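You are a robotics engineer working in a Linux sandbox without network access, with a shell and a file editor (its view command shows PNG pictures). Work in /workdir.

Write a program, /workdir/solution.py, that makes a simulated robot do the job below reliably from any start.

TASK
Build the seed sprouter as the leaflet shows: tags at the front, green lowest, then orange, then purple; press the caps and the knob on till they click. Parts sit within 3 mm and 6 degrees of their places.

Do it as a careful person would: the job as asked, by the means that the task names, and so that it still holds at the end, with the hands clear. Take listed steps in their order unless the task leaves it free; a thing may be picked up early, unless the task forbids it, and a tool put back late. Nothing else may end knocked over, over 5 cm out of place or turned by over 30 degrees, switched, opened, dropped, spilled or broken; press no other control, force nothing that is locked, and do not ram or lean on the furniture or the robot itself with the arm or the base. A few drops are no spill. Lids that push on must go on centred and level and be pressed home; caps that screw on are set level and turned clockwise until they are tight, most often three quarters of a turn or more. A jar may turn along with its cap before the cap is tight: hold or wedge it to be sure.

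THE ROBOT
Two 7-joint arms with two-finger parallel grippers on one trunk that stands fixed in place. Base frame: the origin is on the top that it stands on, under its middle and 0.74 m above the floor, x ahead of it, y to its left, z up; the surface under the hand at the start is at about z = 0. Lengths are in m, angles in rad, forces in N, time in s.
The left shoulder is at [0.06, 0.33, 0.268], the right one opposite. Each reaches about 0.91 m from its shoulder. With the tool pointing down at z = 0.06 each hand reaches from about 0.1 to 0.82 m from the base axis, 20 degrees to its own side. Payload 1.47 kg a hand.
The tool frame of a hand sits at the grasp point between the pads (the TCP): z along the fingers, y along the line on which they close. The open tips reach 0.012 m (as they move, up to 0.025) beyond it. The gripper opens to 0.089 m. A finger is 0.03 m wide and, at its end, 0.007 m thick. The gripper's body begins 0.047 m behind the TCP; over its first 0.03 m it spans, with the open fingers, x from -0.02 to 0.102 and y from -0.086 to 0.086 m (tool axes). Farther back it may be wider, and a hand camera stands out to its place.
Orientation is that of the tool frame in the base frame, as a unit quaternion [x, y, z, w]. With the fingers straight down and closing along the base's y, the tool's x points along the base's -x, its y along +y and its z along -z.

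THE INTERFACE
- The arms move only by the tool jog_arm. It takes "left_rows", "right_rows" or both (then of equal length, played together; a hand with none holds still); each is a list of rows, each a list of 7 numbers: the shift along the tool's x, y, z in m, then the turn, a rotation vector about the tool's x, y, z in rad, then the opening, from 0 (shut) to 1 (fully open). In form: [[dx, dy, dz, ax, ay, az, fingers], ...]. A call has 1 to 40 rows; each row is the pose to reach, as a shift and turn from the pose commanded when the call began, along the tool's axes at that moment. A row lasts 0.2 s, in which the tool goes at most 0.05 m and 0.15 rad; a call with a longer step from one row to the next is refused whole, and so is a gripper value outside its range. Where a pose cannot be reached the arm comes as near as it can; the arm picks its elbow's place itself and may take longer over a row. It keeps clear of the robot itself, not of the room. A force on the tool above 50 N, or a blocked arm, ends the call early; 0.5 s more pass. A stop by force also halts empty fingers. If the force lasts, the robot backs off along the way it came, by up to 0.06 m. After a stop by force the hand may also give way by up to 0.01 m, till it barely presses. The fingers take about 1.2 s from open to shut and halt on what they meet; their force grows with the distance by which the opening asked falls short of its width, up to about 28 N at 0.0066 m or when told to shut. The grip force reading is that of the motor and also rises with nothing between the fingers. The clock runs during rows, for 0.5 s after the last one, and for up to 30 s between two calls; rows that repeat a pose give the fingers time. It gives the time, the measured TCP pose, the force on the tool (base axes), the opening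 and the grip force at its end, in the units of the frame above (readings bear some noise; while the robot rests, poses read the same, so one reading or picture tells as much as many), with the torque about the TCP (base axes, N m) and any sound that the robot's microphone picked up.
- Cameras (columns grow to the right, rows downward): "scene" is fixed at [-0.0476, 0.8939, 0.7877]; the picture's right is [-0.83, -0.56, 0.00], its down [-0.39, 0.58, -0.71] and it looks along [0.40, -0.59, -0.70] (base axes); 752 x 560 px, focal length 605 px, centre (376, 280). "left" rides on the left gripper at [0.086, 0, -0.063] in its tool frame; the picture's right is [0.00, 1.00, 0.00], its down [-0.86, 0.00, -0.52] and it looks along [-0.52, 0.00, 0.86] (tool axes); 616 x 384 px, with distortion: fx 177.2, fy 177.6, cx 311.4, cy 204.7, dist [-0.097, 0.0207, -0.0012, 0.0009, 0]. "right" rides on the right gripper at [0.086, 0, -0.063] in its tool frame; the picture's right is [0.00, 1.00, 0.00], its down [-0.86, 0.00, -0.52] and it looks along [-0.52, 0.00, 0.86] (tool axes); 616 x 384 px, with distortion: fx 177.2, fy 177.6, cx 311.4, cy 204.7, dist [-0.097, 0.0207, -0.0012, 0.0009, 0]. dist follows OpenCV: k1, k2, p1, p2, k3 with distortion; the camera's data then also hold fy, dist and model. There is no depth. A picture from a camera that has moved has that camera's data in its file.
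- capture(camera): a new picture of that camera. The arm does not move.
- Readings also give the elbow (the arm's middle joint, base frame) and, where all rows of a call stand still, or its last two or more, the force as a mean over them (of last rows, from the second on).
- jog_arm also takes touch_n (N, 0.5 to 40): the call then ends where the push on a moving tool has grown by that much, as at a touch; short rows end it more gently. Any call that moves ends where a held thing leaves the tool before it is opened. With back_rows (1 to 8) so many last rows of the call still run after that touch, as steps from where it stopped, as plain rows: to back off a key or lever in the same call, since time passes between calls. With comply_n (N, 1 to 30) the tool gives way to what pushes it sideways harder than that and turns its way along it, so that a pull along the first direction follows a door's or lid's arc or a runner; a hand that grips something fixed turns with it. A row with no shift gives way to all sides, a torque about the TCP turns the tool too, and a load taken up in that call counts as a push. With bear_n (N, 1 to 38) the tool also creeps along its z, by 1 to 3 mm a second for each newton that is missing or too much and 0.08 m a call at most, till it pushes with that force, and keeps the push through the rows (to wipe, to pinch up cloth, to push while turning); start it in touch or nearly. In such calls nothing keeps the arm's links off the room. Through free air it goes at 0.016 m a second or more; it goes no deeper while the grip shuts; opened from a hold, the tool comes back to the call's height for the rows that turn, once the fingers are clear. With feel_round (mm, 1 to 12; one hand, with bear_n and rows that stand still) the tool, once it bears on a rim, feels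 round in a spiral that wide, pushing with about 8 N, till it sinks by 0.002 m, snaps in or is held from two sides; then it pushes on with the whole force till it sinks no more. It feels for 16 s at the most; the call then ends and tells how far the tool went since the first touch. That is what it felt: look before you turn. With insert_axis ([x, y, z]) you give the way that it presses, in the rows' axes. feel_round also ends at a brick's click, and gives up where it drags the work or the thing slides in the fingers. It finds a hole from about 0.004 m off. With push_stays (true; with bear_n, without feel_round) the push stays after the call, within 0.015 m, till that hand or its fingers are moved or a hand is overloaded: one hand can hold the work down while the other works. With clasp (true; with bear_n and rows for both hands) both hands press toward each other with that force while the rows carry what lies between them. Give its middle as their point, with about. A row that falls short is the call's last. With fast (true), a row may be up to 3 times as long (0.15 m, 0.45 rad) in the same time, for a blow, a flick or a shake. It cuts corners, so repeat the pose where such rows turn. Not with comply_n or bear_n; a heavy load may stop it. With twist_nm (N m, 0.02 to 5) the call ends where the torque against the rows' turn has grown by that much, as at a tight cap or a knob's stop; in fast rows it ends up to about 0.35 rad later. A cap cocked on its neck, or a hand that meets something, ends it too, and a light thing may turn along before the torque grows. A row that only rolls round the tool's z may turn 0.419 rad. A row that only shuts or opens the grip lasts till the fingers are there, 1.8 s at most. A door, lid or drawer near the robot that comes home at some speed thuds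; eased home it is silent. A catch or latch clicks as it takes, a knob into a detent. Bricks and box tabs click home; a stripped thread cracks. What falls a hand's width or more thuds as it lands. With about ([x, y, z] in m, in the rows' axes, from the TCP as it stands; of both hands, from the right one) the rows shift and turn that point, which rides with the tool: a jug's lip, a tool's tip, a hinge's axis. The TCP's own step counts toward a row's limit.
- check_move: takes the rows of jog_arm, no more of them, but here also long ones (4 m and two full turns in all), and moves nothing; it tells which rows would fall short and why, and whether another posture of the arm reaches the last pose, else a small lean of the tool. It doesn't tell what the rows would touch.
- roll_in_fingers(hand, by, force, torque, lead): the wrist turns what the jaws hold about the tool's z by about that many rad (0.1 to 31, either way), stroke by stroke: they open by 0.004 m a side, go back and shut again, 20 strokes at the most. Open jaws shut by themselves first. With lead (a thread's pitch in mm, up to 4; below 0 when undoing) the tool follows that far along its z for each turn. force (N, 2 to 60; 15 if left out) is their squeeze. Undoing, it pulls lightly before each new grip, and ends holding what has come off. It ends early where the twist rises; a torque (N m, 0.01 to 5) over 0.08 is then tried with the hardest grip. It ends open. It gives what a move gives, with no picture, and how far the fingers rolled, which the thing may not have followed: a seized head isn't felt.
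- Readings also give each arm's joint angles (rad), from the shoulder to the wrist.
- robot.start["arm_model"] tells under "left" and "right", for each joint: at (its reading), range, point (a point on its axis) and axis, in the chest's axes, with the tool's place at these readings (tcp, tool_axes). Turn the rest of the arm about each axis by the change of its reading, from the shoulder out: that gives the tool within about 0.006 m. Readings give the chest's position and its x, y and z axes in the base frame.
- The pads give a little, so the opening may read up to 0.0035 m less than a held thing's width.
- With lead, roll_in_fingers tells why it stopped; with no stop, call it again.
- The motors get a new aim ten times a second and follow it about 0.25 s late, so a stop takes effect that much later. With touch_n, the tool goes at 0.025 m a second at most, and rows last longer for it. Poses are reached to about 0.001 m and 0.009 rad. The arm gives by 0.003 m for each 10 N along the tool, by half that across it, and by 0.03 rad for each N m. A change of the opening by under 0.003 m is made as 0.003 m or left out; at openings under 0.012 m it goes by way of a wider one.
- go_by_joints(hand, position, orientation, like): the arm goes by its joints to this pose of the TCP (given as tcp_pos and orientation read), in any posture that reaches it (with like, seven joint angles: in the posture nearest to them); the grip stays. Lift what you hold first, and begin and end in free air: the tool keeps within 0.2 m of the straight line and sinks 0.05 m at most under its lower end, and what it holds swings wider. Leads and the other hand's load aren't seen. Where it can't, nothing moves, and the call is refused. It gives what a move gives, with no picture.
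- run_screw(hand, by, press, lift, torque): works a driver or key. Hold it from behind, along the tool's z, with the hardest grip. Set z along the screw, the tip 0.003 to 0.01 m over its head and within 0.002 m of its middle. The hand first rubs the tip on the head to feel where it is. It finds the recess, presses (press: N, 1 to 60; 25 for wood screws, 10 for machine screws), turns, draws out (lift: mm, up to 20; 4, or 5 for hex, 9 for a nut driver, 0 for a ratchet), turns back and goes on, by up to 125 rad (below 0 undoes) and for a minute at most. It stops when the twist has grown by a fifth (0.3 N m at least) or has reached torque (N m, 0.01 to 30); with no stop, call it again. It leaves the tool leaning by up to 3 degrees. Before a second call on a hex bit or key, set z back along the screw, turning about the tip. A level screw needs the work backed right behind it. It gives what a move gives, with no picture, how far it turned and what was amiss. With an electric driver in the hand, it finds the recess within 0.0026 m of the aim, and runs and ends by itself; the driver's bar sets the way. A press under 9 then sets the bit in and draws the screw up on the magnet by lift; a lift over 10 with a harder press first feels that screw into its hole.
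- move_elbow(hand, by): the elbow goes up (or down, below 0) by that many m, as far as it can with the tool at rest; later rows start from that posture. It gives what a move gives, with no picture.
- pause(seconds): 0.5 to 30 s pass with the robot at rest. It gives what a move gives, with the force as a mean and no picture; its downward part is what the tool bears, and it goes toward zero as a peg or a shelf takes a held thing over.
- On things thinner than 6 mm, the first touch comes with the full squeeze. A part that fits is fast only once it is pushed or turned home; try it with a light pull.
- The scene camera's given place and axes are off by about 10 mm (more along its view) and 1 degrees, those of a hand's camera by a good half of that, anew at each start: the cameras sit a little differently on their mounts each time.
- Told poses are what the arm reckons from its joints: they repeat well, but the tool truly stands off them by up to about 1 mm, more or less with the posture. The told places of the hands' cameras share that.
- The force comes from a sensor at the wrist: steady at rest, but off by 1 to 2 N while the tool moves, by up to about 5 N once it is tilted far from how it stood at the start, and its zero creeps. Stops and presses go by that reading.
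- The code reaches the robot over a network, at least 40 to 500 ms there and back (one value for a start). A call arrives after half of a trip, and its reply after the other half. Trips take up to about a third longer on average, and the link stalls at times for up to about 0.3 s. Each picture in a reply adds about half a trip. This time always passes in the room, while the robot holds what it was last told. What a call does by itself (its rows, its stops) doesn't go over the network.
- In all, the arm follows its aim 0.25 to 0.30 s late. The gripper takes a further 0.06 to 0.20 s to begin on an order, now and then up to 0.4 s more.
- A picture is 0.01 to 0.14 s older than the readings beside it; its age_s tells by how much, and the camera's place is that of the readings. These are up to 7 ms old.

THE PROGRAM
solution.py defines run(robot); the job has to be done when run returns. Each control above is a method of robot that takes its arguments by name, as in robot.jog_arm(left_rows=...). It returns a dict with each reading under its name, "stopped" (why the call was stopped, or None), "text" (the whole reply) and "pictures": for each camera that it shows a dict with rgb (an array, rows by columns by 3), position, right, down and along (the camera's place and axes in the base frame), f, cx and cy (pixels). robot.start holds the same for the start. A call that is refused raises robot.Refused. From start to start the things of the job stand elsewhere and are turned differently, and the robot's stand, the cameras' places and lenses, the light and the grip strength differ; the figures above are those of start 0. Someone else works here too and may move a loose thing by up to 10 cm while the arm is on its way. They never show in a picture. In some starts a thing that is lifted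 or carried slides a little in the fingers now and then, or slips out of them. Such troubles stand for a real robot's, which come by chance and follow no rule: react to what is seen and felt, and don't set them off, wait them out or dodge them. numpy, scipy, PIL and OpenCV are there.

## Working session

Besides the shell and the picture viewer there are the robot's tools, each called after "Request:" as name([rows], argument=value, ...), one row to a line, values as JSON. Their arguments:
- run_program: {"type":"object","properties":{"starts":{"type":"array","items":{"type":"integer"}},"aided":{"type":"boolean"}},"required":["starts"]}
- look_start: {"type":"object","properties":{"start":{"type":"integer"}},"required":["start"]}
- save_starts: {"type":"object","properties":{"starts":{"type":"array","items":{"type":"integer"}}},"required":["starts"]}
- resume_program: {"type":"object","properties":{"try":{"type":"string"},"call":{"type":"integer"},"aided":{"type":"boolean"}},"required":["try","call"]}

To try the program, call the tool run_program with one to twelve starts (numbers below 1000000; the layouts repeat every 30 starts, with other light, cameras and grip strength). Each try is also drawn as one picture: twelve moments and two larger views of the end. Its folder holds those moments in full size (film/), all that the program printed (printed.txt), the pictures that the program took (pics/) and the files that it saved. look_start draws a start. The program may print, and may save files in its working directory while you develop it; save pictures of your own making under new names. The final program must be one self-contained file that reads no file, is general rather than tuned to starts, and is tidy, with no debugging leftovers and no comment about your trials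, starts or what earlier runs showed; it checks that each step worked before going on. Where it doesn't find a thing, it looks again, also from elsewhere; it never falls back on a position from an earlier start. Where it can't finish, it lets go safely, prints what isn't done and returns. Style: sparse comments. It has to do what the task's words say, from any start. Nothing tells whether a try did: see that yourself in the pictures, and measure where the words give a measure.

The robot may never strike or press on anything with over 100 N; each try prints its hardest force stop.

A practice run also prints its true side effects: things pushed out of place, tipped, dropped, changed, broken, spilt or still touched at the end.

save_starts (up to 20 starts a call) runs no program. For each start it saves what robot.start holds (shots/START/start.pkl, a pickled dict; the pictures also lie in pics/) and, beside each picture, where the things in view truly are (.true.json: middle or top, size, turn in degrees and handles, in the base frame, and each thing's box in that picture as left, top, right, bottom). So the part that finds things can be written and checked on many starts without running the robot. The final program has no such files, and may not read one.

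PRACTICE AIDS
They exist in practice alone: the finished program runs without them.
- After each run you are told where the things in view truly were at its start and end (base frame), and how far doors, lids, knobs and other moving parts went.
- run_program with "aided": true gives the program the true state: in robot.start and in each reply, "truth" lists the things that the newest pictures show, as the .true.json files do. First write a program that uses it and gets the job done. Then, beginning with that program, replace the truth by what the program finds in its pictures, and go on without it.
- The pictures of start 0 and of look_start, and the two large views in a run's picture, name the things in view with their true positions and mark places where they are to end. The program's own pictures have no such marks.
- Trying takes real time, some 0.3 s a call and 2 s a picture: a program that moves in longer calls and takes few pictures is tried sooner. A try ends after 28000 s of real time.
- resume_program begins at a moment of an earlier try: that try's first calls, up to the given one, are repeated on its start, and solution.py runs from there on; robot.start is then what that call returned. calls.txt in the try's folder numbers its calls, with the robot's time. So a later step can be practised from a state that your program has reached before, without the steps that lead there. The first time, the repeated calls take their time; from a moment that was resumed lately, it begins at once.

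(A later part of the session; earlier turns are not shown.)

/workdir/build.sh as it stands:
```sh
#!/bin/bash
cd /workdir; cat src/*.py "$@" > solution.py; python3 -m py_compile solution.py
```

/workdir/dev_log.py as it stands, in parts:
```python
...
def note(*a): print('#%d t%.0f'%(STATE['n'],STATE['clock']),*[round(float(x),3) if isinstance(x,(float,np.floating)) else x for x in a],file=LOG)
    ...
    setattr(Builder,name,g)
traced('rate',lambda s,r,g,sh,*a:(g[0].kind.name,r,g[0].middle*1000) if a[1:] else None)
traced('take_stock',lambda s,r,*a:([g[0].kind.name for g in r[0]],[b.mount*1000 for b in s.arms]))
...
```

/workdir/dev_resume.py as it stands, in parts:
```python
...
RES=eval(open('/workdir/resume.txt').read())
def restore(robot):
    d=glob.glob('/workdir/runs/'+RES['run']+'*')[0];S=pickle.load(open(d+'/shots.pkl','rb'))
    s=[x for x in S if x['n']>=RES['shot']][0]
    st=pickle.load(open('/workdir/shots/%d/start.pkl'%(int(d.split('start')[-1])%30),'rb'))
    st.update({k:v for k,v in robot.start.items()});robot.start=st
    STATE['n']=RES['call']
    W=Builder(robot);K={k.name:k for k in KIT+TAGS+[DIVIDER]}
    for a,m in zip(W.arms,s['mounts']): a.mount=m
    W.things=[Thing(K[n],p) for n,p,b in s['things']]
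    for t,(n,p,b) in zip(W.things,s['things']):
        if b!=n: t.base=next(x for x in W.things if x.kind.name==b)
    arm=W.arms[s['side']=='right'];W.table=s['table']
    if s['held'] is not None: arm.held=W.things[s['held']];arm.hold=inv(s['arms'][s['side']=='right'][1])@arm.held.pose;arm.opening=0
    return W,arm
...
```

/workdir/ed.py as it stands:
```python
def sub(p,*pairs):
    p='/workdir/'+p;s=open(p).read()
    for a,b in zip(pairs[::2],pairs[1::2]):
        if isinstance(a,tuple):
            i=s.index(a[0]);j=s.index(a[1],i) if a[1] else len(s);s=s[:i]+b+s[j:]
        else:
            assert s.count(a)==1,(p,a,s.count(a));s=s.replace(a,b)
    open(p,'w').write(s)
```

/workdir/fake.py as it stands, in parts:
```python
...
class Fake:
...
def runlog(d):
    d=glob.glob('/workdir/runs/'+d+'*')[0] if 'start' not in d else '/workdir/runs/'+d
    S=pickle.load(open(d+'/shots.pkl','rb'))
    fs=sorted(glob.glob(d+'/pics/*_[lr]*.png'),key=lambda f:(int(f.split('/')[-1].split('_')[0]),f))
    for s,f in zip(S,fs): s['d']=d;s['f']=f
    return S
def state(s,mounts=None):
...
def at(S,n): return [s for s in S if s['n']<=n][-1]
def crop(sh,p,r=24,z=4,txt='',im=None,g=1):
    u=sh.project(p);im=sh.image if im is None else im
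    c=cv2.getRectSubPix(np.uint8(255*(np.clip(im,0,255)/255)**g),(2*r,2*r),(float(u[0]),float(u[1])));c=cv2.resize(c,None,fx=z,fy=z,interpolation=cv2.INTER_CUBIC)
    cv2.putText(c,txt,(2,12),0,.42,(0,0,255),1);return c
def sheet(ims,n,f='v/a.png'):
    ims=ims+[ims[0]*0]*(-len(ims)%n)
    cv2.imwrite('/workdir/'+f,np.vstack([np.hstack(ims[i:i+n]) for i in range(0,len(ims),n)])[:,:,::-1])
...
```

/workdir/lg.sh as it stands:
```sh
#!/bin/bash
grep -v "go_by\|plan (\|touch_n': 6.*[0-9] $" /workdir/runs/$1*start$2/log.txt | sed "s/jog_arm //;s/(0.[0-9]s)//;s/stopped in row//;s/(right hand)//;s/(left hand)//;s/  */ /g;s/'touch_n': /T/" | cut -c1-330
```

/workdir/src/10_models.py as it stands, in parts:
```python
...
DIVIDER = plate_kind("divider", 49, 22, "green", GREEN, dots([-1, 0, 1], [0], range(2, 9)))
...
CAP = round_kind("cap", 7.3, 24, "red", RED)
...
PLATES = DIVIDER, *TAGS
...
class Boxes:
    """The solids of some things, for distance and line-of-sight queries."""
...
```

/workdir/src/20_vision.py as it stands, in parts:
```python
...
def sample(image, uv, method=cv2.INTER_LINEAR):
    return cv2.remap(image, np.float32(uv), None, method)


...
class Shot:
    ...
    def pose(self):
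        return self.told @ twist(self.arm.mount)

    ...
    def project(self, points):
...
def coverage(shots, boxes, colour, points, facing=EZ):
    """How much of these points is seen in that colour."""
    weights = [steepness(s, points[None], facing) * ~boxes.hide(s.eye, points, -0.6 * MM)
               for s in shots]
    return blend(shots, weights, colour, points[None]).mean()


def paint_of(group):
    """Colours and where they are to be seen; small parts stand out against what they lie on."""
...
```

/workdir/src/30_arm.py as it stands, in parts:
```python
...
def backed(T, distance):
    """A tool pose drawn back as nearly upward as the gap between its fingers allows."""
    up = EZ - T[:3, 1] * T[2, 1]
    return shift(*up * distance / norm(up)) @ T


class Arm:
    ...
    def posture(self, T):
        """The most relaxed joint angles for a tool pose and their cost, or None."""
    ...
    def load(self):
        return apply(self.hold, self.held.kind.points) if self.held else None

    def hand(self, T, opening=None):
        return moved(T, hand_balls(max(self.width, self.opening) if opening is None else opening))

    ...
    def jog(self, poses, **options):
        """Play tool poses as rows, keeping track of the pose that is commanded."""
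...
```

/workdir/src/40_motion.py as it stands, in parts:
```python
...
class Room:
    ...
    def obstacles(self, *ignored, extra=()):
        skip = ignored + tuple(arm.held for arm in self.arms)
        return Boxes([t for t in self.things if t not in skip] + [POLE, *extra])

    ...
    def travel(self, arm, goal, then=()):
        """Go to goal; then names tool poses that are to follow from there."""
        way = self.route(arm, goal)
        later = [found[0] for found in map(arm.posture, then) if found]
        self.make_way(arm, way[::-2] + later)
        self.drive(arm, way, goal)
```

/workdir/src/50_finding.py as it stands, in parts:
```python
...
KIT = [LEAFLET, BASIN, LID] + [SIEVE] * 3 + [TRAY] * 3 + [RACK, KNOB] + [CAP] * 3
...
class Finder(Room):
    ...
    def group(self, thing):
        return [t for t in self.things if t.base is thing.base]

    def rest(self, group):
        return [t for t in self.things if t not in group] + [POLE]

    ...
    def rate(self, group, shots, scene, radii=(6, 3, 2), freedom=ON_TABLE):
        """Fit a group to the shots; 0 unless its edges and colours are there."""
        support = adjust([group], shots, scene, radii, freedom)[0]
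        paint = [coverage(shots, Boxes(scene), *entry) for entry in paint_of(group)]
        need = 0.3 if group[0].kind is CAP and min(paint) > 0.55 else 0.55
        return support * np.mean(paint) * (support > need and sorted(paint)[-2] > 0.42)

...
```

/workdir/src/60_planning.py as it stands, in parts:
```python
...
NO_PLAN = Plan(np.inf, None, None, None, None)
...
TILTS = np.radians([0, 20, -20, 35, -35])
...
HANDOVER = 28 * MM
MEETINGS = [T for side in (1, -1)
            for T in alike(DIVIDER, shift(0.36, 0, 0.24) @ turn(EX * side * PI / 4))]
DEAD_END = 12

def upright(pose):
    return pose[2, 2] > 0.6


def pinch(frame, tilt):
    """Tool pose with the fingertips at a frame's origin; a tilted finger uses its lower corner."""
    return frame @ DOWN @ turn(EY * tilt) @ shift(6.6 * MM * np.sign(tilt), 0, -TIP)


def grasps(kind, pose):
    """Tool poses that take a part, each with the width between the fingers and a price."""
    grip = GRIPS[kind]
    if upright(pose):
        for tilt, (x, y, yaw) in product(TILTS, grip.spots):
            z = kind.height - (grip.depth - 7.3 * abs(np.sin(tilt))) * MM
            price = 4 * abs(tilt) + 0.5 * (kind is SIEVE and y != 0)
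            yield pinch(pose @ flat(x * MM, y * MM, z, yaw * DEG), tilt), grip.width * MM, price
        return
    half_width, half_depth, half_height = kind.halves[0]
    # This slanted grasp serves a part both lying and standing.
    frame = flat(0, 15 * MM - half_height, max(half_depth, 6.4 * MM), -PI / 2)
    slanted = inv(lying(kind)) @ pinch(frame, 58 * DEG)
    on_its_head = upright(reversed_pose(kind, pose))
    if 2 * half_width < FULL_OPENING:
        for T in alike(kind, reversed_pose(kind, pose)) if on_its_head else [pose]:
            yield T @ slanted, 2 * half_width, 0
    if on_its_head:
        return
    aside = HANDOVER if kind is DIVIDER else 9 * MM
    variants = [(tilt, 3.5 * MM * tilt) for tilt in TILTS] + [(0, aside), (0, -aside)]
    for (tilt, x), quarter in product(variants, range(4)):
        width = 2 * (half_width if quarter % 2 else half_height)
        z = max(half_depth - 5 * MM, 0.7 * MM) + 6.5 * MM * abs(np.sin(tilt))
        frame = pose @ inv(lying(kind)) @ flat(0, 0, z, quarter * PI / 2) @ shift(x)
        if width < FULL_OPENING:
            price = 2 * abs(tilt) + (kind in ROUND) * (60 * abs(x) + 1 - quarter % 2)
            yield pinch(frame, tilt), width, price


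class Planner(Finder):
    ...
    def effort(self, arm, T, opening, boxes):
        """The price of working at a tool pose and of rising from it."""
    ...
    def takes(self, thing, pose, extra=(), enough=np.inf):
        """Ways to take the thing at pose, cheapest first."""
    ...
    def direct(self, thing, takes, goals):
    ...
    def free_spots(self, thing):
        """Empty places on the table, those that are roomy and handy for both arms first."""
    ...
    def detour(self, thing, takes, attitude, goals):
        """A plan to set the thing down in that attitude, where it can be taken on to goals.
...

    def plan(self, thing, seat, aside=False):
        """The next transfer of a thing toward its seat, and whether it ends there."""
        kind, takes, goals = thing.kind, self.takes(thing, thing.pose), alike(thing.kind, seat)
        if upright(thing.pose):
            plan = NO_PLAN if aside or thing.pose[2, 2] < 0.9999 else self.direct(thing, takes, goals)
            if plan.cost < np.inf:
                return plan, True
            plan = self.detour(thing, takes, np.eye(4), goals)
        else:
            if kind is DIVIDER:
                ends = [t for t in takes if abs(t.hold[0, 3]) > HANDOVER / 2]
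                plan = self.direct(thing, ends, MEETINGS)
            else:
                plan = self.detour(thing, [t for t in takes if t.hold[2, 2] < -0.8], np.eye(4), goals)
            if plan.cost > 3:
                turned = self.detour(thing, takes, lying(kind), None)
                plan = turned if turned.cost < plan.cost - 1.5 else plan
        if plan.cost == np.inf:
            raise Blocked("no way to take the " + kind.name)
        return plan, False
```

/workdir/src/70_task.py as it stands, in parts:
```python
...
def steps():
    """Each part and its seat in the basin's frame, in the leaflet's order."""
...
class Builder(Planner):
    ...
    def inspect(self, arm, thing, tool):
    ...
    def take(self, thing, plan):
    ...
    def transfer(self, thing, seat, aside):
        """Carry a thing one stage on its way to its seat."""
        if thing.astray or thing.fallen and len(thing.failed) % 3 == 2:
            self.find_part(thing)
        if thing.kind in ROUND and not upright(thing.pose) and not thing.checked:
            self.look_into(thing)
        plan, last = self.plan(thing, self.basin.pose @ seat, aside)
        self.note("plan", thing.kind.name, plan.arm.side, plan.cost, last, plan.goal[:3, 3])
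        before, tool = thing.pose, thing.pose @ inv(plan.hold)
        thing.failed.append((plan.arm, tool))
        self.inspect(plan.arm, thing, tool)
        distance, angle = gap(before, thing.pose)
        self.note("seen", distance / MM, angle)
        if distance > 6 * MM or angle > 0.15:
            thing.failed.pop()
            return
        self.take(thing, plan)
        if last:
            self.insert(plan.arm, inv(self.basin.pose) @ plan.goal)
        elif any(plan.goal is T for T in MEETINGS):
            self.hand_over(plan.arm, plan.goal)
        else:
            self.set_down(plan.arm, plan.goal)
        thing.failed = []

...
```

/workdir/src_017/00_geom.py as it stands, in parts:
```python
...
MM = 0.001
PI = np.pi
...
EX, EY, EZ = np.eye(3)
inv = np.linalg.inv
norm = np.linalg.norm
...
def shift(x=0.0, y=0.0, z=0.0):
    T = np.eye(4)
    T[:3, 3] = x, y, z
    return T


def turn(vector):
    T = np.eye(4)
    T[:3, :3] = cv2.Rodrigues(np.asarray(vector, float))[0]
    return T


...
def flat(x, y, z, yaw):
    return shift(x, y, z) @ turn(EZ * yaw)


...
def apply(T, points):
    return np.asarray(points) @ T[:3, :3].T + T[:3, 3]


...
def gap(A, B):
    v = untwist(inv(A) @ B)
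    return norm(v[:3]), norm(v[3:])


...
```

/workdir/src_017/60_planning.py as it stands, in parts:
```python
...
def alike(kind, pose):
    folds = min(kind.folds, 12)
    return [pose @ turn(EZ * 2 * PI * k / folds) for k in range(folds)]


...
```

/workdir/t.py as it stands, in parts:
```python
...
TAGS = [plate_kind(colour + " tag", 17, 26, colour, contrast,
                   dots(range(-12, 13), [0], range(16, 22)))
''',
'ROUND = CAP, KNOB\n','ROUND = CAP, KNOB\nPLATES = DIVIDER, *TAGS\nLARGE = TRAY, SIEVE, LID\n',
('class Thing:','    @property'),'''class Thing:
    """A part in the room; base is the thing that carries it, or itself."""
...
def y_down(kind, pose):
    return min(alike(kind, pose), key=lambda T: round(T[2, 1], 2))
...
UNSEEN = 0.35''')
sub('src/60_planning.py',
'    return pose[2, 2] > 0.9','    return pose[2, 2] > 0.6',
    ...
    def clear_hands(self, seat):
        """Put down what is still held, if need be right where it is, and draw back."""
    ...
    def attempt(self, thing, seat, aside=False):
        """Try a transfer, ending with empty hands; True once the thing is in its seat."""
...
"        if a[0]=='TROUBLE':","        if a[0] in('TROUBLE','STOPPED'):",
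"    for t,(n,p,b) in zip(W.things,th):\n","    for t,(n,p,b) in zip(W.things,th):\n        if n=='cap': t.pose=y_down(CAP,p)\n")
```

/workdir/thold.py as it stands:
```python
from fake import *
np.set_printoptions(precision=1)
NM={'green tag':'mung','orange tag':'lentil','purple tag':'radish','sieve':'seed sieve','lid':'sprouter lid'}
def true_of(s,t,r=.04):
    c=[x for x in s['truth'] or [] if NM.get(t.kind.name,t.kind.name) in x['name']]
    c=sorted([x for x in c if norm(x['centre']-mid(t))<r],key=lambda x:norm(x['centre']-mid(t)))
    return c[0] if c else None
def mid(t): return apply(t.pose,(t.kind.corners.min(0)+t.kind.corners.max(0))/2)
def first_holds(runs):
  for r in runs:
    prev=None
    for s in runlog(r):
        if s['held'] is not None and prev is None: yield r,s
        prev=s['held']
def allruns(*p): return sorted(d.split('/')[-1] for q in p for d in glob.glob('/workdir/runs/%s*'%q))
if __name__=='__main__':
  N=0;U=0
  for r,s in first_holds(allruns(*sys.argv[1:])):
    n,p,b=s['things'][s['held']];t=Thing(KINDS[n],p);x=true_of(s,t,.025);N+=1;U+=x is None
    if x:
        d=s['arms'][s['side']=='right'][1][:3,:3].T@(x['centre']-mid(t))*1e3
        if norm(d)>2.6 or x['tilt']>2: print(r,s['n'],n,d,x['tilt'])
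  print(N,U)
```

```bash
cd /workdir && python3 - <<'E'
from ed import sub
sub('src/60_planning.py','[(tilt, 3.5 * MM * tilt) for tilt in TILTS]','[(tilt, 0) for tilt in TILTS]')
sub('dev_resume.py',"        if b!=n:","        if n=='cap': t.pose=y_down(CAP,p)\n        if b!=n:","arm.hold=inv","arm.hold=arm.first_hold=inv")
E
grep -n "study_basin" -A2 runs/017_start11/log.txt | cut -c1-150; sed -n 52,60p runs/017_start11/calls.txt
cat > ex_drop.py <<'E'
rng=np.random.default_rng(RES.get('seed',0));K={k.name:k for k in KIT+TAGS+[DIVIDER]};seats=dict(steps())
def drop(thing,where,h):
    for _ in range(3):
        try:
            if where is None: xy=W.free_spots(thing)[rng.integers(5)][:2]
            else:
                o=[t for t in W.things if t.kind.name==where[0] and t is not thing];o=min(o,key=lambda t:norm(t.middle-thing.middle));xy=apply(o.pose,[where[1]*MM,where[2]*MM,0])[:2]
            ps=W.takes(thing,thing.pose);plan=min(ps,key=lambda p:p.cost+3*norm(p.arm.shoulder[:2]-xy));W.inspect(plan.arm,thing,thing.pose@inv(plan.hold));W.take(thing,plan);a=plan.arm
            T=min([flat(*xy,h*MM,y)@inv(a.hold) for y in rng.random(3)*6.3],key=lambda T:W.effort(a,T,0,W.obstacles()))
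            W.travel(a,T);a.held=None;a.opening=.06
            d=rng.normal(size=2);d*=.01/norm(d)
            a.jog([shift(*d*min(k,3))@T for k in range(1,7)]);thing.astray=True;return
        except Trouble as e: note('DEV',e);W.clear_hands(seats[thing.kind])
for name,where,h in RES['drops']:
    c=[t for t in W.things if t.kind.name==name and t.base is not W.basin and not t.astray and (upright(t.pose) or t.kind is CAP)]
    if not c: continue
    thing=c[0];drop(thing,where,h);note('DROP',name,where)
    try:
        for _ in range(RES.get('tries',4)):
            W.attempt(thing,seats[thing.kind],True)
            if thing.pose[2,2]>.99999 and abs(thing.pose[2,3])<MM and not thing.astray and not thing.failed:
                p=W.takes(thing,thing.pose)[0];W.inspect(p.arm,thing,thing.pose@inv(p.hold))
                if upright(thing.pose): note('OK');break
    except Trouble as e: note('LOST',e)
E
echo "dict(run='017_start11',call=55,shot=57,code='/workdir/ex_drop.py',tries=2,drops=[('green tag',None,80),('divider',None,80)])" > resume.txt; ./build.sh dev_log.py dev_resume.py
```

```text
8:#42 t107 study_basin [array([ -3.01,  -3.37,  -9.88, -10.13, -11.04,  -2.84]), array([-0.34, -3.39, -4.56, -1.7 ,  2.84, -7.37])] (1.9s)
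9-#44 t115 rate cap 0.72 [113.87  18.58   7.3 ] (0.0s)
10-#44 t115 mouth 0.108 False 0.147
52 127.8 s jog_arm
53 129.4 s jog_arm
54 134.8 s jog_arm
55 135.8 s jog_arm
56 140.4 s jog_arm
57 141.7 s jog_arm
58 143.7 s jog_arm
59 146.2 s jog_arm
60 146.3 s capture
```

```bash
cd /workdir && sed -n 40,44p runs/017_start11/calls.txt; echo "dict(run='017_start11',call=41,shot=43,code='/workdir/ex_drop.py',tries=2,drops=[('green tag',None,80),('divider',None,80)])" > resume.txt
```

```text
40 103.5 s capture
41 107.1 s jog_arm
42 107.3 s capture
43 114.8 s jog_arm
44 115.0 s capture
```

Request:
resume_program(try="017_start11", call=41, aided=true)

```text
start 11: the program ran to its end; ended at 345 s after 107 calls; force stops 0; side effects: none; picture: runs/018_start11/film.png
truly, at the start (base frame, m): sprouter basin middle [0.368, 0.221, 0.023], turned 178.0 degrees; sprouting tray middle [0.241, 0.417, 0.021], turned -98.0 degrees; seed sieve middle [0.265, 0.035, 0.014], turned -90.0 degrees; sieve divider middle [0.397, -0.172, 0.017], turned -114.0 degrees; mung tag middle [0.506, -0.125, 0.019], turned -114.0 degrees; sprouting tray middle [0.418, 0.378, 0.021], turned -86.0 degrees; seed sieve middle [0.429, 0.03, 0.014], turned -137.0 degrees; sieve divider middle [0.434, -0.188, 0.017], turned -114.0 degrees; lentil tag middle [0.433, -0.092, 0.019], turned -114.0 degrees; seed sieve middle [0.229, -0.138, 0.014], turned -74.0 degrees; sieve divider middle [0.47, -0.205, 0.017], turned -114.0 degrees; radish tag middle [0.469, -0.109, 0.019], turned -114.0 degrees; sprouting tray middle [0.278, 0.633, 0.021], turned -87.0 degrees; sprouter lid middle [0.555, 0.557, 0.013], turned -45.0 degrees; siphon cap middle [0.266, 0.278, 0.008], turned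 107.0 degrees; siphon cap middle [0.113, 0.018, 0.008], turned -177.0 degrees
truly, at the end (base frame, m): sprouter basin middle [0.368, 0.221, 0.023], turned 178.0 degrees; sprouting tray middle [0.241, 0.417, 0.021], turned -98.0 degrees; seed sieve middle [0.265, 0.035, 0.014], turned -90.0 degrees; sieve divider middle [0.397, -0.172, 0.017], turned -114.0 degrees; mung tag middle [0.35, -0.074, 0.013], turned 60.0 degrees; sprouting tray middle [0.418, 0.378, 0.021], turned -86.0 degrees; seed sieve middle [0.429, 0.03, 0.014], turned -137.0 degrees; sieve divider middle [0.434, -0.188, 0.017], turned -114.0 degrees; lentil tag middle [0.432, -0.092, 0.019], turned -114.0 degrees; seed sieve middle [0.229, -0.138, 0.014], turned -74.0 degrees; sieve divider middle [0.575, -0.249, 0.011], turned 0.0 degrees; radish tag middle [0.469, -0.109, 0.019], turned -114.0 degrees; sprouting tray middle [0.278, 0.633, 0.021], turned -87.0 degrees; sprouter lid middle [0.555, 0.557, 0.013], turned -45.0 degrees; siphon cap middle [0.266, 0.278, 0.008], turned 107.0 degrees; siphon cap middle [0.113, 0.018, 0.008], turned -177.0 degrees
```

```bash
cd /workdir && ./lg.sh 018 11 | cut -c1-200
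```

```text
#43 t111 rate rack 0.657 [ 433.86 -187.92 6.25] 
#45 t115 refine green tag 0.937 [0.03 0.25 0.67]
#52 t130 right {} pos [175.3 -33.2 116.5] F [0.2, -0.1, 0.0] w 0.06 heard: thud
#52 t130 DROP green tag None
#52 t130 FELL [199.35 -50.61 79.7 ]
#54 t133 overlook 0.199 -0.051 
#54 t133 looks (0.3, [196.0, -51.0, 13.0]) (0.15, [358.0, 162.0, 11.0]) (0.13, [337.0, 165.0, 11.0]) (0.12, [307.0, 153.0, 23.0])
#63 t154 rate green tag 0.675 [197.18 -49.37 13. ] 
#63 t154 rate green tag 0.681 [197.27 -49.3 12.56] 
#63 t154 rate green tag 0.665 [197.19 -49.17 12.8 ] 
#63 t154 rate green tag 0.672 [197.25 -49.32 12.7 ] 
#63 t154 rate green tag 0.688 [197.21 -49.36 12.58] 
#63 t154 rate green tag 0.688 [197.22 -49.36 12.55] 
#63 t154 rate green tag 0.688 [197.24 -49.34 12.54] 
#63 t154 rate green tag 0.681 [197.29 -49.36 12.52] 
#63 t154 rate green tag 0.688 [197.24 -49.35 12.62] 
#63 t154 rate green tag 0.664 [197.29 -49.15 12.87] 
#63 t154 rate green tag 0.688 [197.25 -49.32 12.53] 
#63 t154 rate green tag 0.688 [197.2 -49.35 12.53] 
#63 t154 rate green tag 0.688 [197.18 -49.34 12.61] 
#63 t154 rate green tag 0.681 [197.25 -49.35 12.58] 
#63 t154 rate green tag 0.688 [197.25 -49.33 12.6 ] 
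#63 t154 rate green tag 0.688 [197.22 -49.36 12.52] 
#63 t154 rate green tag 0.688 [197.22 -49.35 12.59] 
#63 t154 rate green tag 0.67 [197.22 -49.13 12.78] 
#63 t154 rate green tag 0.695 [197.25 -49.36 12.51] 
#63 t154 rate green tag 0.688 [197.27 -49.35 12.59] 
#63 t154 rate green tag 0.0 [199.07 -49.18 15.66] 
#63 t154 rate green tag 0.688 [197.26 -49.35 12.58] 
#63 t154 rate green tag 0.667 [197.27 -49.37 12.51] 
#63 t154 rate green tag 0.688 [197.19 -49.36 12.51] 
#63 t154 rate green tag 0.0 [196.94 -50.13 11.13] 
#63 t154 rate green tag 0.681 [197.24 -49.35 12.6 ] 
#63 t154 EXAMINE 4 0.675 0.695 [197.49 -49.12 -0.48 1. ]
#63 t154 plan green tag right 0.115 False [ 0.35 -0.07 0. ]
#66 t166 rate green tag 0.0 [197.21 -49.03 13. ] 
#66 t166 FELL [197.18 -49.37 -0. ]
#68 t168 overlook 0.197 -0.049 
#68 t168 looks (0.58, [197.0, -49.0, 13.0]) (0.21, [197.0, -58.0, 2.0]) (0.12, [311.0, 173.0, 11.0]) (0.08, [311.0, 161.0, 23.0])
#77 t189 rate green tag 0.733 [197.22 -49.2 13. ] 
#77 t189 rate green tag 0.734 [197.26 -49.17 12.49] 
#77 t189 rate green tag 0.734 [197.28 -49.16 12.51] 
#77 t189 rate green tag 0.727 [197.27 -49.18 12.53] 
#77 t189 rate green tag 0.734 [197.27 -49.17 12.57] 
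#77 t189 rate green tag 0.734 [197.23 -49.17 12.5 ] 
#77 t189 rate green tag 0.727 [197.28 -49.18 12.58] 
#77 t189 rate green tag 0.734 [197.25 -49.17 12.52] 
#77 t189 rate green tag 0.734 [197.3 -49.18 12.55] 
#77 t189 rate green tag 0.727 [197.19 -49.19 12.5 ] 
#77 t189 rate green tag 0.741 [197.25 -49.17 12.52] 
#77 t189 rate green tag 0.727 [197.25 -49.18 12.54] 
#77 t189 rate green tag 0.727 [197.23 -49.19 12.46] 
#77 t189 rate green tag 0.727 [197.24 -49.17 12.56] 
#77 t189 rate green tag 0.741 [197.27 -49.16 12.5 ] 
#77 t189 rate green tag 0.727 [197.29 -49.17 12.55] 
#77 t189 rate green tag 0.727 [197.3 -49.17 12.51] 
#77 t189 rate green tag 0.727 [197.26 -49.17 12.5 ] 
#77 t189 rate green tag 0.734 [197.25 -49.18 12.53] 
#77 t189 rate green tag 0.727 [197.28 -49.19 12.54] 
#77 t189 rate green tag 0.517 [197.27 -49.1 14.27] 
#77 t189 rate green tag 0.734 [197.21 -49.17 12.55] 
#77 t189 rate green tag 0.727 [197.25 -49.15 12.51] 
#77 t189 rate green tag 0.741 [197.34 -49.18 12.52] 
#77 t189 rate green tag 0.734 [197.34 -49.17 12.49] 
#77 t189 rate green tag 0.734 [197.33 -49.18 12.51] 
#77 t189 EXAMINE 4 0.733 0.741 [197.4 -49.08 -0.48 1. ]
#80 t199 rate green tag 0.0 [197.01 -48.84 13. ] 
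#80 t199 FELL [197.22 -49.2 -0. ]
#82 t202 overlook 0.197 -0.049 
#82 t202 looks (0.57, [197.0, -49.0, 13.0]) (0.22, [197.0, -46.0, 2.0]) (0.06, [308.0, 161.0, 23.0]) (0.06, [353.0, 158.0, 23.0])
#91 t222 rate green tag 0.729 [197.22 -49.38 13. ] 
#91 t222 rate green tag 0.758 [197.12 -49.35 12.54] 
#91 t222 rate green tag 0.744 [197.15 -49.32 12.59] 
#91 t222 rate green tag 0.751 [197.13 -49.32 12.53] 
#91 t222 rate green tag 0.751 [197.12 -49.32 12.53] 
#91 t222 rate green tag 0.737 [197.13 -49.36 12.56] 
#91 t222 rate green tag 0.751 [197.18 -49.36 12.58] 
#91 t222 rate green tag 0.751 [197.12 -49.34 12.56] 
#91 t222 rate green tag 0.751 [197.13 -49.32 12.57] 
#91 t222 rate green tag 0.744 [197.09 -49.32 12.53] 
#91 t222 rate green tag 0.751 [197.18 -49.33 12.55] 
#91 t222 rate green tag 0.744 [197.14 -49.31 12.5 ] 
#91 t222 rate green tag 0.751 [197.09 -49.33 12.58] 
#91 t222 rate green tag 0.737 [197.09 -49.37 12.61] 
#91 t222 rate green tag 0.751 [197.14 -49.31 12.5 ] 
#91 t222 rate green tag 0.751 [197.13 -49.36 12.58] 
#91 t222 rate green tag 0.751 [197.14 -49.33 12.6 ] 
#91 t222 rate green tag 0.751 [197.15 -49.34 12.55] 
#91 t222 rate green tag 0.744 [197.14 -49.36 12.58] 
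#91 t222 rate green tag 0.738 [197.07 -49.37 12.66] 
#91 t222 rate green tag 0.703 [197.12 -49.31 12.67] 
#91 t222 rate green tag 0.744 [197.13 -49.33 12.54] 
#91 t222 rate green tag 0.758 [197.15 -49.34 12.53] 
#91 t222 rate green tag 0.751 [197.13 -49.34 12.56] 
#91 t222 rate green tag 0.75 [197.28 -49.31 12.5 ] 
#91 t222 rate green tag 0.751 [197.14 -49.33 12.57] 
#91 t222 EXAMINE 4 0.729 0.758 [197.02 -49.3 -0.46 1. ]
#95 t237 rate green tag 0.674 [196.7 -49.08 13. ] 
#95 t237 seen 0.552 0.016
#97 t240 refine green tag 0.886 [ 0. -0.59 -2.43]
#105 t257 right {T2} pos [349.9 -75.6 36.9] F [0.2, 0.2, 0.2] w 0.003 19 : TOUCH
#105 t257 down 0.2
#109 t264 rate green tag 0.673 [350.37 -74.25 13. ] 
#109 t264 OK
#111 t267 rate rack 0.691 [ 434. -187.81 6.25] 
#113 t271 refine divider 0.911 [0.03 0.48 0.68]
#120 t284 DROP divider None
#120 t284 FELL [ 525.06 -299.85 79.84]
#122 t286 overlook 0.525 -0.3 
#122 t286 looks (0.52, [522.0, -294.0, 11.0]) (0.28, [432.0, -189.0, 23.0]) (0.21, [528.0, -303.0, 2.0]) (0.15, [384.0, -201.0, 23.0])
#131 t307 rate divider 0.802 [ 521.32 -298.79 11. ] 
#131 t307 rate divider 0.802 [ 521.31 -298.77 11.29] 
#131 t307 rate divider 0.802 [ 521.31 -298.79 11.29] 
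#131 t307 rate divider 0.802 [ 521.32 -298.71 11.28] 
#131 t307 rate divider 0.803 [ 521.3 -298.73 11.29] 
#131 t307 rate divider 0.8 [ 521.31 -298.81 11.31] 
#131 t307 rate divider 0.802 [ 521.3 -298.82 11.28] 
#131 t307 rate divider 0.802 [ 521.31 -298.75 11.3 ] 
#131 t307 rate divider 0.802 [ 521.32 -298.77 11.32] 
#131 t307 rate divider 0.802 [ 521.32 -298.75 11.3 ] 
#131 t307 rate divider 0.802 [ 521.29 -298.77 11.31] 
#131 t307 rate divider 0.802 [ 521.31 -298.73 11.3 ] 
#131 t307 rate divider 0.802 [ 521.31 -298.78 11.29] 
#131 t307 rate divider 0.802 [ 521.32 -298.71 11.28] 
#131 t307 rate divider 0.802 [ 521.28 -298.76 11.33] 
#131 t307 rate divider 0.802 [ 521.3 -298.8 11.3] 
#131 t307 rate divider 0.802 [ 521.31 -298.75 11.3 ] 
#131 t307 rate divider 0.802 [ 521.31 -298.71 11.29] 
#131 t307 rate divider 0.0 [ 522.52 -293.7 32.87] 
#131 t307 rate divider 0.66 [ 521.89 -292.1 11.34] 
#131 t307 rate divider 0.802 [ 521.29 -298.82 11.3 ] 
#131 t307 rate divider 0.802 [ 521.3 -298.78 11.3 ] 
#131 t307 rate divider 0.802 [ 521.3 -298.8 11.3] 
#131 t307 rate divider 0.802 [ 521.31 -298.78 11.31] 
#131 t307 rate divider 0.802 [ 521.3 -298.71 11.3 ] 
#131 t307 rate divider 0.802 [ 521.31 -298.73 11.28] 
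#131 t307 EXAMINE 4 0.802 0.803 [ 521.35 -298.74 0.29 1. ]
#131 t307 plan divider right 0.332 False [ 0.58 -0.25 0. ]
#133 t314 rate divider 0.722 [ 521.33 -298.66 11. ] 
#133 t314 seen 0.134 0.004
#135 t318 refine divider 0.95 [0. 0.18 1.36]
#143 t336 right {T5} pos [ 595.2 -250. 32.8] F [0.0, 0.2, 0.0] w 0.003 20 : TOUCH
#143 t336 down -0.5
#148 t345 rate divider 0.755 [ 574.7 -249.92 11. ] 
#148 t345 OK
#148 t345 end
```

```bash
cd /workdir && python3 - <<'E'
from ed import sub
sub('dev_log.py',"if a[1:] else None","if a[1:] and len(sh)==1 else None")
E
ls runs/018_start11/pics | head -50 | tr '\n' ' '; cat > t.py <<'E'
from thold import *
S=pickle.load(open('runs/018_start11/shots.pkl','rb'));print(len(S),[s['n'] for s in S])
E
python3 t.py; head -5 runs/018_start11/calls.txt; tail -2 runs/018_start11/calls.txt
```

```text
057_right.json 057_right.png 060_right.json 060_right.png 071_right.json 071_right.png 075_left.json 075_left.png 078_left.json 078_left.png 080_left.json 080_left.png 083_left.json 083_left.png 087_right.json 087_right.png 089_right.json 089_right.png 093_left.json 093_left.png 095_left.json 095_left.png 097_left.json 097_left.png 100_left.json 100_left.png 104_right.json 104_right.png 106_right.json 106_right.png 110_left.json 110_left.png 112_left.json 112_left.png 114_left.json 114_left.png 117_left.json 117_left.png 122_right.json 122_right.png 124_right.json 124_right.png 138_right.json 138_right.png 140_right.json 140_right.png 142_right.json 142_right.png 152_right.json 152_right.png 32 [43, 45, 54, 57, 59, 61, 63, 66, 68, 71, 73, 75, 77, 80, 82, 85, 87, 89, 91, 95, 97, 109, 111, 113, 122, 125, 127, 129, 131, 133, 135, 148]
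1 1.2 s jog_arm
2 2.3 s jog_arm
3 5.7 s jog_arm
4 13.2 s jog_arm
5 15.0 s go_by_joints
147 344.8 s go_by_joints
148 345.0 s capture
```

```bash
cd /workdir && cat > t.py <<'E'
from thold import *
S=runlog('018_start11');ims=[];im2=[]
for n in (66,80,95,109,43,111):
    s=at(S,n);W,sh=state(s);t=[t for t in W.things if t.kind is (TAGS[0] if n!=111 else DIVIDER)][0];t.fallen=True
    print(n,[(c,round(float(coverage([sh],Boxes(W.rest([t])),c,p)),2)) for c,p in paint_of([t])],sample(sh.image,sh.project(apply(t.pose,[[[0,0,.006]]]))))
    ims.append(crop(sh,t.middle,34,3));im2.append(crop(sh,t.middle,34,3,im=np.dstack([sh.colours['green']*255]*3)))
sheet(ims+im2,6)
E
python3 t.py
```

```text
66 [('green', 1.0), ('not green', 0.37)] [[[ 79.  138.3  49.8]]]
80 [('green', 1.0), ('not green', 0.38)] [[[ 87.8 152.9  54.8]]]
95 [('green', 0.99), ('not green', 0.49)] [[[ 7.2 21.3  2.4]]]
109 [('green', 1.0), ('not green', 0.44)] [[[ 60.6 106.6  33.6]]]
43 [('green', 0.67), ('not green', 0.61)] [[[73.7 95.5 27.4]]]
111 [('green', 0.67), ('not green', 0.71)] [[[51.9 46.1 11. ]]]
```

```bash
cd /workdir && python3 - <<'E'
from ed import sub
sub('src/50_finding.py',"        need = 0.3 if","        paint = paint[:1] * 2 if group[0].kind in PLATES else paint\n        need = 0.3 if")
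sub('ex_drop.py',"flat(*xy,h*MM,y)@inv","flat(*xy,h*MM,y)@turn(EX*RES.get('tilt',.25))@inv")
E
./build.sh dev_log.py dev_resume.py
```

```text
(no output)
```

Request:
resume_program(try="017_start11", call=41, aided=true)

```text
start 11: the program ran to its end; ended at 316 s after 94 calls; force stops 0; side effects: none; picture: runs/019_start11/film.png
truly, at the start (base frame, m): sprouter basin middle [0.368, 0.221, 0.023], turned 178.0 degrees; sprouting tray middle [0.241, 0.417, 0.021], turned -98.0 degrees; seed sieve middle [0.265, 0.035, 0.014], turned -90.0 degrees; sieve divider middle [0.397, -0.172, 0.017], turned -114.0 degrees; mung tag middle [0.506, -0.125, 0.019], turned -114.0 degrees; sprouting tray middle [0.418, 0.378, 0.021], turned -86.0 degrees; seed sieve middle [0.429, 0.03, 0.014], turned -137.0 degrees; sieve divider middle [0.434, -0.188, 0.017], turned -114.0 degrees; lentil tag middle [0.433, -0.092, 0.019], turned -114.0 degrees; seed sieve middle [0.229, -0.138, 0.014], turned -74.0 degrees; sieve divider middle [0.47, -0.205, 0.017], turned -114.0 degrees; radish tag middle [0.469, -0.109, 0.019], turned -114.0 degrees; sprouting tray middle [0.278, 0.633, 0.021], turned -87.0 degrees; sprouter lid middle [0.555, 0.557, 0.013], turned -45.0 degrees; siphon cap middle [0.266, 0.278, 0.008], turned 107.0 degrees; siphon cap middle [0.113, 0.018, 0.008], turned -177.0 degrees
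truly, at the end (base frame, m): sprouter basin middle [0.368, 0.221, 0.023], turned 178.0 degrees; sprouting tray middle [0.241, 0.417, 0.021], turned -98.0 degrees; seed sieve middle [0.265, 0.035, 0.014], turned -90.0 degrees; sieve divider middle [0.397, -0.172, 0.017], turned -114.0 degrees; mung tag middle [0.349, -0.075, 0.013], turned 90.0 degrees; sprouting tray middle [0.418, 0.378, 0.021], turned -86.0 degrees; seed sieve middle [0.429, 0.03, 0.014], turned -137.0 degrees; sieve divider middle [0.434, -0.188, 0.017], turned -114.0 degrees; lentil tag middle [0.433, -0.092, 0.019], turned -114.0 degrees; seed sieve middle [0.229, -0.138, 0.014], turned -74.0 degrees; sieve divider middle [0.6, -0.175, 0.002], turned 120.0 degrees; radish tag middle [0.469, -0.109, 0.019], turned -114.0 degrees; sprouting tray middle [0.278, 0.633, 0.021], turned -87.0 degrees; sprouter lid middle [0.555, 0.557, 0.013], turned -45.0 degrees; siphon cap middle [0.266, 0.278, 0.008], turned 107.0 degrees; siphon cap middle [0.113, 0.018, 0.008], turned -177.0 degrees
```

```bash
cd /workdir && ./lg.sh 019 11 | cut -c1-260
```

```text
#43 t111 rate rack 0.684 [ 433.98 -188.03 6.25] 
#45 t115 refine green tag 0.957 [-0.07 0.13 -1.84]
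#52 t131 DROP green tag None
#52 t131 FELL [199.59 -49.25 80.04]
#54 t133 overlook 0.203 -0.049 
#54 t133 looks (0.88, [170.0, -52.0, 2.0]) (0.38, [383.0, -196.0, 25.0]) (0.3, [407.0, -142.0, 25.0]) (0.22, [398.0, -163.0, 25.0])
#63 t154 EXAMINE 4 0.97 0.977 [181.86 -56.7 0.92 -0. ]
#63 t154 plan green tag right 0.413 False [ 0.57 -0.24 0. ]
#66 t168 rate green tag 0.96 [170.2 -52.05 1.5 ] 
#66 t168 seen 0.368 0.005
#68 t170 refine green tag 0.956 [-0.01 0. 0. ]
#71 t176 right {T2} pos [161.8 -48. 23.7] F [0.0, -0.2, 0.5] w 0.046 8 : TOUCH
#77 t193 right {T2} pos [ 579.3 -257.9 24.8] F [0.0, 0.0, 0.3] w 0.034 20 : TOUCH
#77 t193 down -0.099
#79 t196 plan green tag right 0.414 False [ 0.35 -0.07 0. ]
#81 t199 rate green tag 0.96 [ 574.44 -249.27 1.5 ] 
#81 t199 seen 0.927 0.004
#83 t204 refine green tag 0.953 [ 0.49 -0. -0. ]
#86 t209 right {T2} pos [ 584.2 -266.2 25. ] F [0.0, 0.0, 0.6] w 0.047 4 : TOUCH
#92 t226 right {T2} pos [373.7 -75. 33.2] F [0.1, -0.1, 0.3] w 0.034 18 : TOUCH
#92 t226 down 0.177
#96 t236 rate green tag 0.936 [349.08 -74.82 13. ] 
#96 t236 OK
#98 t239 rate rack 0.766 [ 434.14 -187.96 6.25] 
#100 t243 refine divider 0.916 [0.01 0. 0.24]
#107 t255 DROP divider None
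#107 t255 FELL [ 524.96 -300. 79.28]
#109 t257 overlook 0.522 -0.3 
#109 t257 looks (0.9, [546.0, -297.0, 2.0]) (0.32, [435.0, -183.0, 23.0]) (0.25, [540.0, -288.0, 11.0]) (0.21, [387.0, -195.0, 23.0])
#117 t275 EXAMINE 4 0.992 0.992 [ 554.06 -304.05 1.76 -0.03]
#117 t275 plan divider right 0.068 False [0.36 0. 0.24]
#119 t282 rate divider 0.973 [ 545.75 -296.78 1.5 ] 
#119 t282 seen 22.058 3.141
#119 t282 plan divider right 0.038 False [0.36 0. 0.24]
#121 t284 rate divider 0.968 [ 545.89 -296.87 1.5 ] 
#121 t284 seen 0.169 0.001
#123 t286 refine divider 0.978 [ 0.08 -0. -0. ]
#126 t292 right {T2} pos [ 527.6 -318.7 24.7] F [-0.3, 0.3, 0.2] w 0.036 7 : TOUCH
#129 t296 TROUBLE the right arm cannot reach that far
#133 t313 right {T5} pos [ 586.2 -150.8 25.8] F [0.0, 0.4, 0.3] w 0.022 21 : TOUCH
#133 t313 down 0.3
#135 t316 end
```

```bash
cd /workdir && cat > t.py <<'E'
from thold import *
np.set_printoptions(precision=1)
W=Builder(Fake(11));L,R=W.arms
def c(T):
    f=R.posture(T);return f[1] if f else 99
for x in (.3,.36,.42,.48):
  for z in (.14,.19,.24,.3):
    o=[]
    for yaw in (0,PI):
        T=pinch(shift(x,0,z)@turn(EX*PI/4)@turn(EZ*yaw),0)
        o.append(np.array([c(backed(T,d)) for d in (0,.04,.08,.12)]+[c(shift(y=-.1)@T)]))
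    print(x,z,*o)
T=pinch(shift(.36,0,.24)@turn(EX*PI/4),0);print(T[:3],R.posture(T))
E
python3 t.py
```

```text
0.3 0.14 [0.3 0.2 0.2 0.1 0.3] [0.8 1.1 1.3 1.3 0.8]
0.3 0.19 [0.2 0.1 0.1 0.1 0.2] [1.4 1.8 1.7 1.7 1. ]
0.3 0.24 [0.1 0.1 0.1 0.1 0.1] [1.5 1.3 1.3 1.3 1.3]
0.3 0.3 [0.1 0.1 0.1 0.1 0.1] [1.  0.9 1.  1.  1.6]
0.36 0.14 [0.3 0.2 0.2 0.1 0.2] [0.7 0.8 1.  1.  0.5]
0.36 0.19 [0.2 0.2 0.1 0.1 0.1] [1.1 1.2 1.3 1.3 0.8]
0.36 0.24 [0.1 0.1 0.1 0.1 0.1] [1.7 1.9 1.8 1.8 1. ]
0.36 0.3 [0.1 0.1 0.1 0.1 0.1] [1.4 1.4 1.3 1.4 1.4]
0.42 0.14 [0.2 0.2 0.2 0.1 0.2] [0.6 0.8 0.8 0.9 0.5]
0.42 0.19 [0.2 0.2 0.1 0.1 0.1] [1.  1.1 1.1 1.2 0.7]
0.42 0.24 [0.2 0.1 0.1 0.1 0.1] [1.3 1.5 1.5 1.5 0.9]
0.42 0.3 [0.1 0.1 0.1 0.1 0.1] [1.9 1.8 1.7 1.7 1.2]
0.48 0.14 [0.2 0.2 0.1 0.2 0.3] [0.7 0.8 0.8 0.9 0.5]
0.48 0.19 [0.2 0.1 0.1 0.1 0.1] [1.  1.  1.1 1.1 0.6]
0.48 0.24 [0.1 0.2 0.1 0.1 0.1] [1.2 1.4 1.5 1.5 0.9]
0.48 0.3 [0.1 0.1 0.1 0.1 0.1] [2.7 2.5 2.3 2.3 1.2]
[[ 1.   0.   0.   0.4]
 [ 0.  -0.7  0.7 -0. ]
 [ 0.  -0.7 -0.7  0.3]] (array([ 0.7, -0.4, -0.1,  2.5,  1. ,  0.8, -0.1]), np.float64(0.14971854108113936))
```

```bash
cd /workdir && python3 - <<'E'
from ed import sub
sub('src/60_planning.py',('MEETINGS = ','DEAD_END = '),'MEETING = shift(0.36, 0, 0.22)\n',
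('                ends = [t for','            else:\n                plan = self.detour(thing, [t for'),'                plan = self.meeting(thing, takes)\n',
'    def plan(self','''    def meeting(self, thing, takes):
        """A plan to hold a lying plate out by one end, its top toward the other hand."""
        plans = [self.direct(thing, [take],
                             alike(thing.kind, MEETING @ turn(EX * take.arm.outward * PI / 4)))
                 for take in takes if abs(take.hold[0, 3]) > 0.9 * HANDOVER]
        return min(plans, key=lambda plan: plan.cost, default=NO_PLAN)

    def plan(self''')
sub('src/70_task.py','elif any(plan.goal is T for T in MEETINGS):','elif gap(plan.goal, MEETING)[0] < MM:')
E
./build.sh dev_log.py dev_resume.py; cat > ex_go.py <<'E'
seats=dict(steps())
thing=min([t for t in W.things if t.kind.name==RES['name']],key=lambda t:t.pose[2,2]);thing.fallen=True
for _ in range(RES.get('tries',1)): W.attempt(thing,seats[thing.kind],True)
E
echo "dict(run='019_start11',call=118,shot=119,code='/workdir/ex_go.py',tries=2,name='divider')" > resume.txt
```

```text
(no output)
```

Request:
resume_program(try="019_start11", call=118, aided=true)

```text
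start 11: the program ran to its end; ended at 350 s after 30 calls; force stops 0; side effects: none; picture: runs/020_start11/film.png
truly, at the start (base frame, m): sprouter basin middle [0.368, 0.221, 0.023], turned 178.0 degrees; sprouting tray middle [0.241, 0.417, 0.021], turned -98.0 degrees; seed sieve middle [0.265, 0.035, 0.014], turned -90.0 degrees; sieve divider middle [0.397, -0.172, 0.017], turned -114.0 degrees; mung tag middle [0.506, -0.125, 0.019], turned -114.0 degrees; sprouting tray middle [0.418, 0.378, 0.021], turned -86.0 degrees; seed sieve middle [0.429, 0.03, 0.014], turned -137.0 degrees; sieve divider middle [0.434, -0.188, 0.017], turned -114.0 degrees; lentil tag middle [0.433, -0.092, 0.019], turned -114.0 degrees; seed sieve middle [0.229, -0.138, 0.014], turned -74.0 degrees; sieve divider middle [0.47, -0.205, 0.017], turned -114.0 degrees; radish tag middle [0.469, -0.109, 0.019], turned -114.0 degrees; sprouting tray middle [0.278, 0.633, 0.021], turned -87.0 degrees; sprouter lid middle [0.555, 0.557, 0.013], turned -45.0 degrees; siphon cap middle [0.266, 0.278, 0.008], turned 107.0 degrees; siphon cap middle [0.113, 0.018, 0.008], turned -177.0 degrees
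truly, at the end (base frame, m): sprouter basin middle [0.368, 0.221, 0.023], turned 178.0 degrees; sprouting tray middle [0.241, 0.417, 0.021], turned -98.0 degrees; seed sieve middle [0.265, 0.035, 0.014], turned -90.0 degrees; sieve divider middle [0.397, -0.172, 0.017], turned -114.0 degrees; mung tag middle [0.349, -0.075, 0.013], turned 90.0 degrees; sprouting tray middle [0.418, 0.378, 0.021], turned -86.0 degrees; seed sieve middle [0.429, 0.03, 0.014], turned -137.0 degrees; sieve divider middle [0.434, -0.188, 0.017], turned -114.0 degrees; lentil tag middle [0.433, -0.092, 0.019], turned -114.0 degrees; seed sieve middle [0.229, -0.138, 0.014], turned -74.0 degrees; sieve divider middle [0.35, -0.301, 0.011], turned -120.0 degrees; radish tag middle [0.469, -0.109, 0.019], turned -114.0 degrees; sprouting tray middle [0.278, 0.633, 0.021], turned -87.0 degrees; sprouter lid middle [0.555, 0.557, 0.013], turned -45.0 degrees; siphon cap middle [0.266, 0.278, 0.008], turned 107.0 degrees; siphon cap middle [0.113, 0.018, 0.008], turned -177.0 degrees
```

```bash
cd /workdir && ./lg.sh 020 11 | cut -c1-260
```

```text
#118 t0 plan divider right 0.159 False [0.36 0. 0.22]
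#120 t284 rate divider 0.971 [ 545.86 -296.96 1.5 ] 
#120 t284 seen 21.852 3.139
#120 t284 plan divider right 0.18 False [0.36 0. 0.22]
#122 t291 rate divider 0.973 [ 545.46 -296.84 1.5 ] 
#122 t291 seen 0.431 0.001
#124 t293 refine divider 0.971 [-0.54 0. -0. ]
#127 t298 right {T2} pos [ 528.1 -318.5 25. ] F [-0.4, 0.4, 0.2] w 0.036 3 : TOUCH
#137 t321 left {T4} pos [331.8 23.2 244.7] F [0.5, -0.2, 0.0] w 0.015 
#146 t347 left {T5} pos [ 363.6 -276.8 34.5] F [0.3, -0.3, 0.5] w 0.003 20 : TOUCH
#146 t347 down 1.0
#148 t350 end
```

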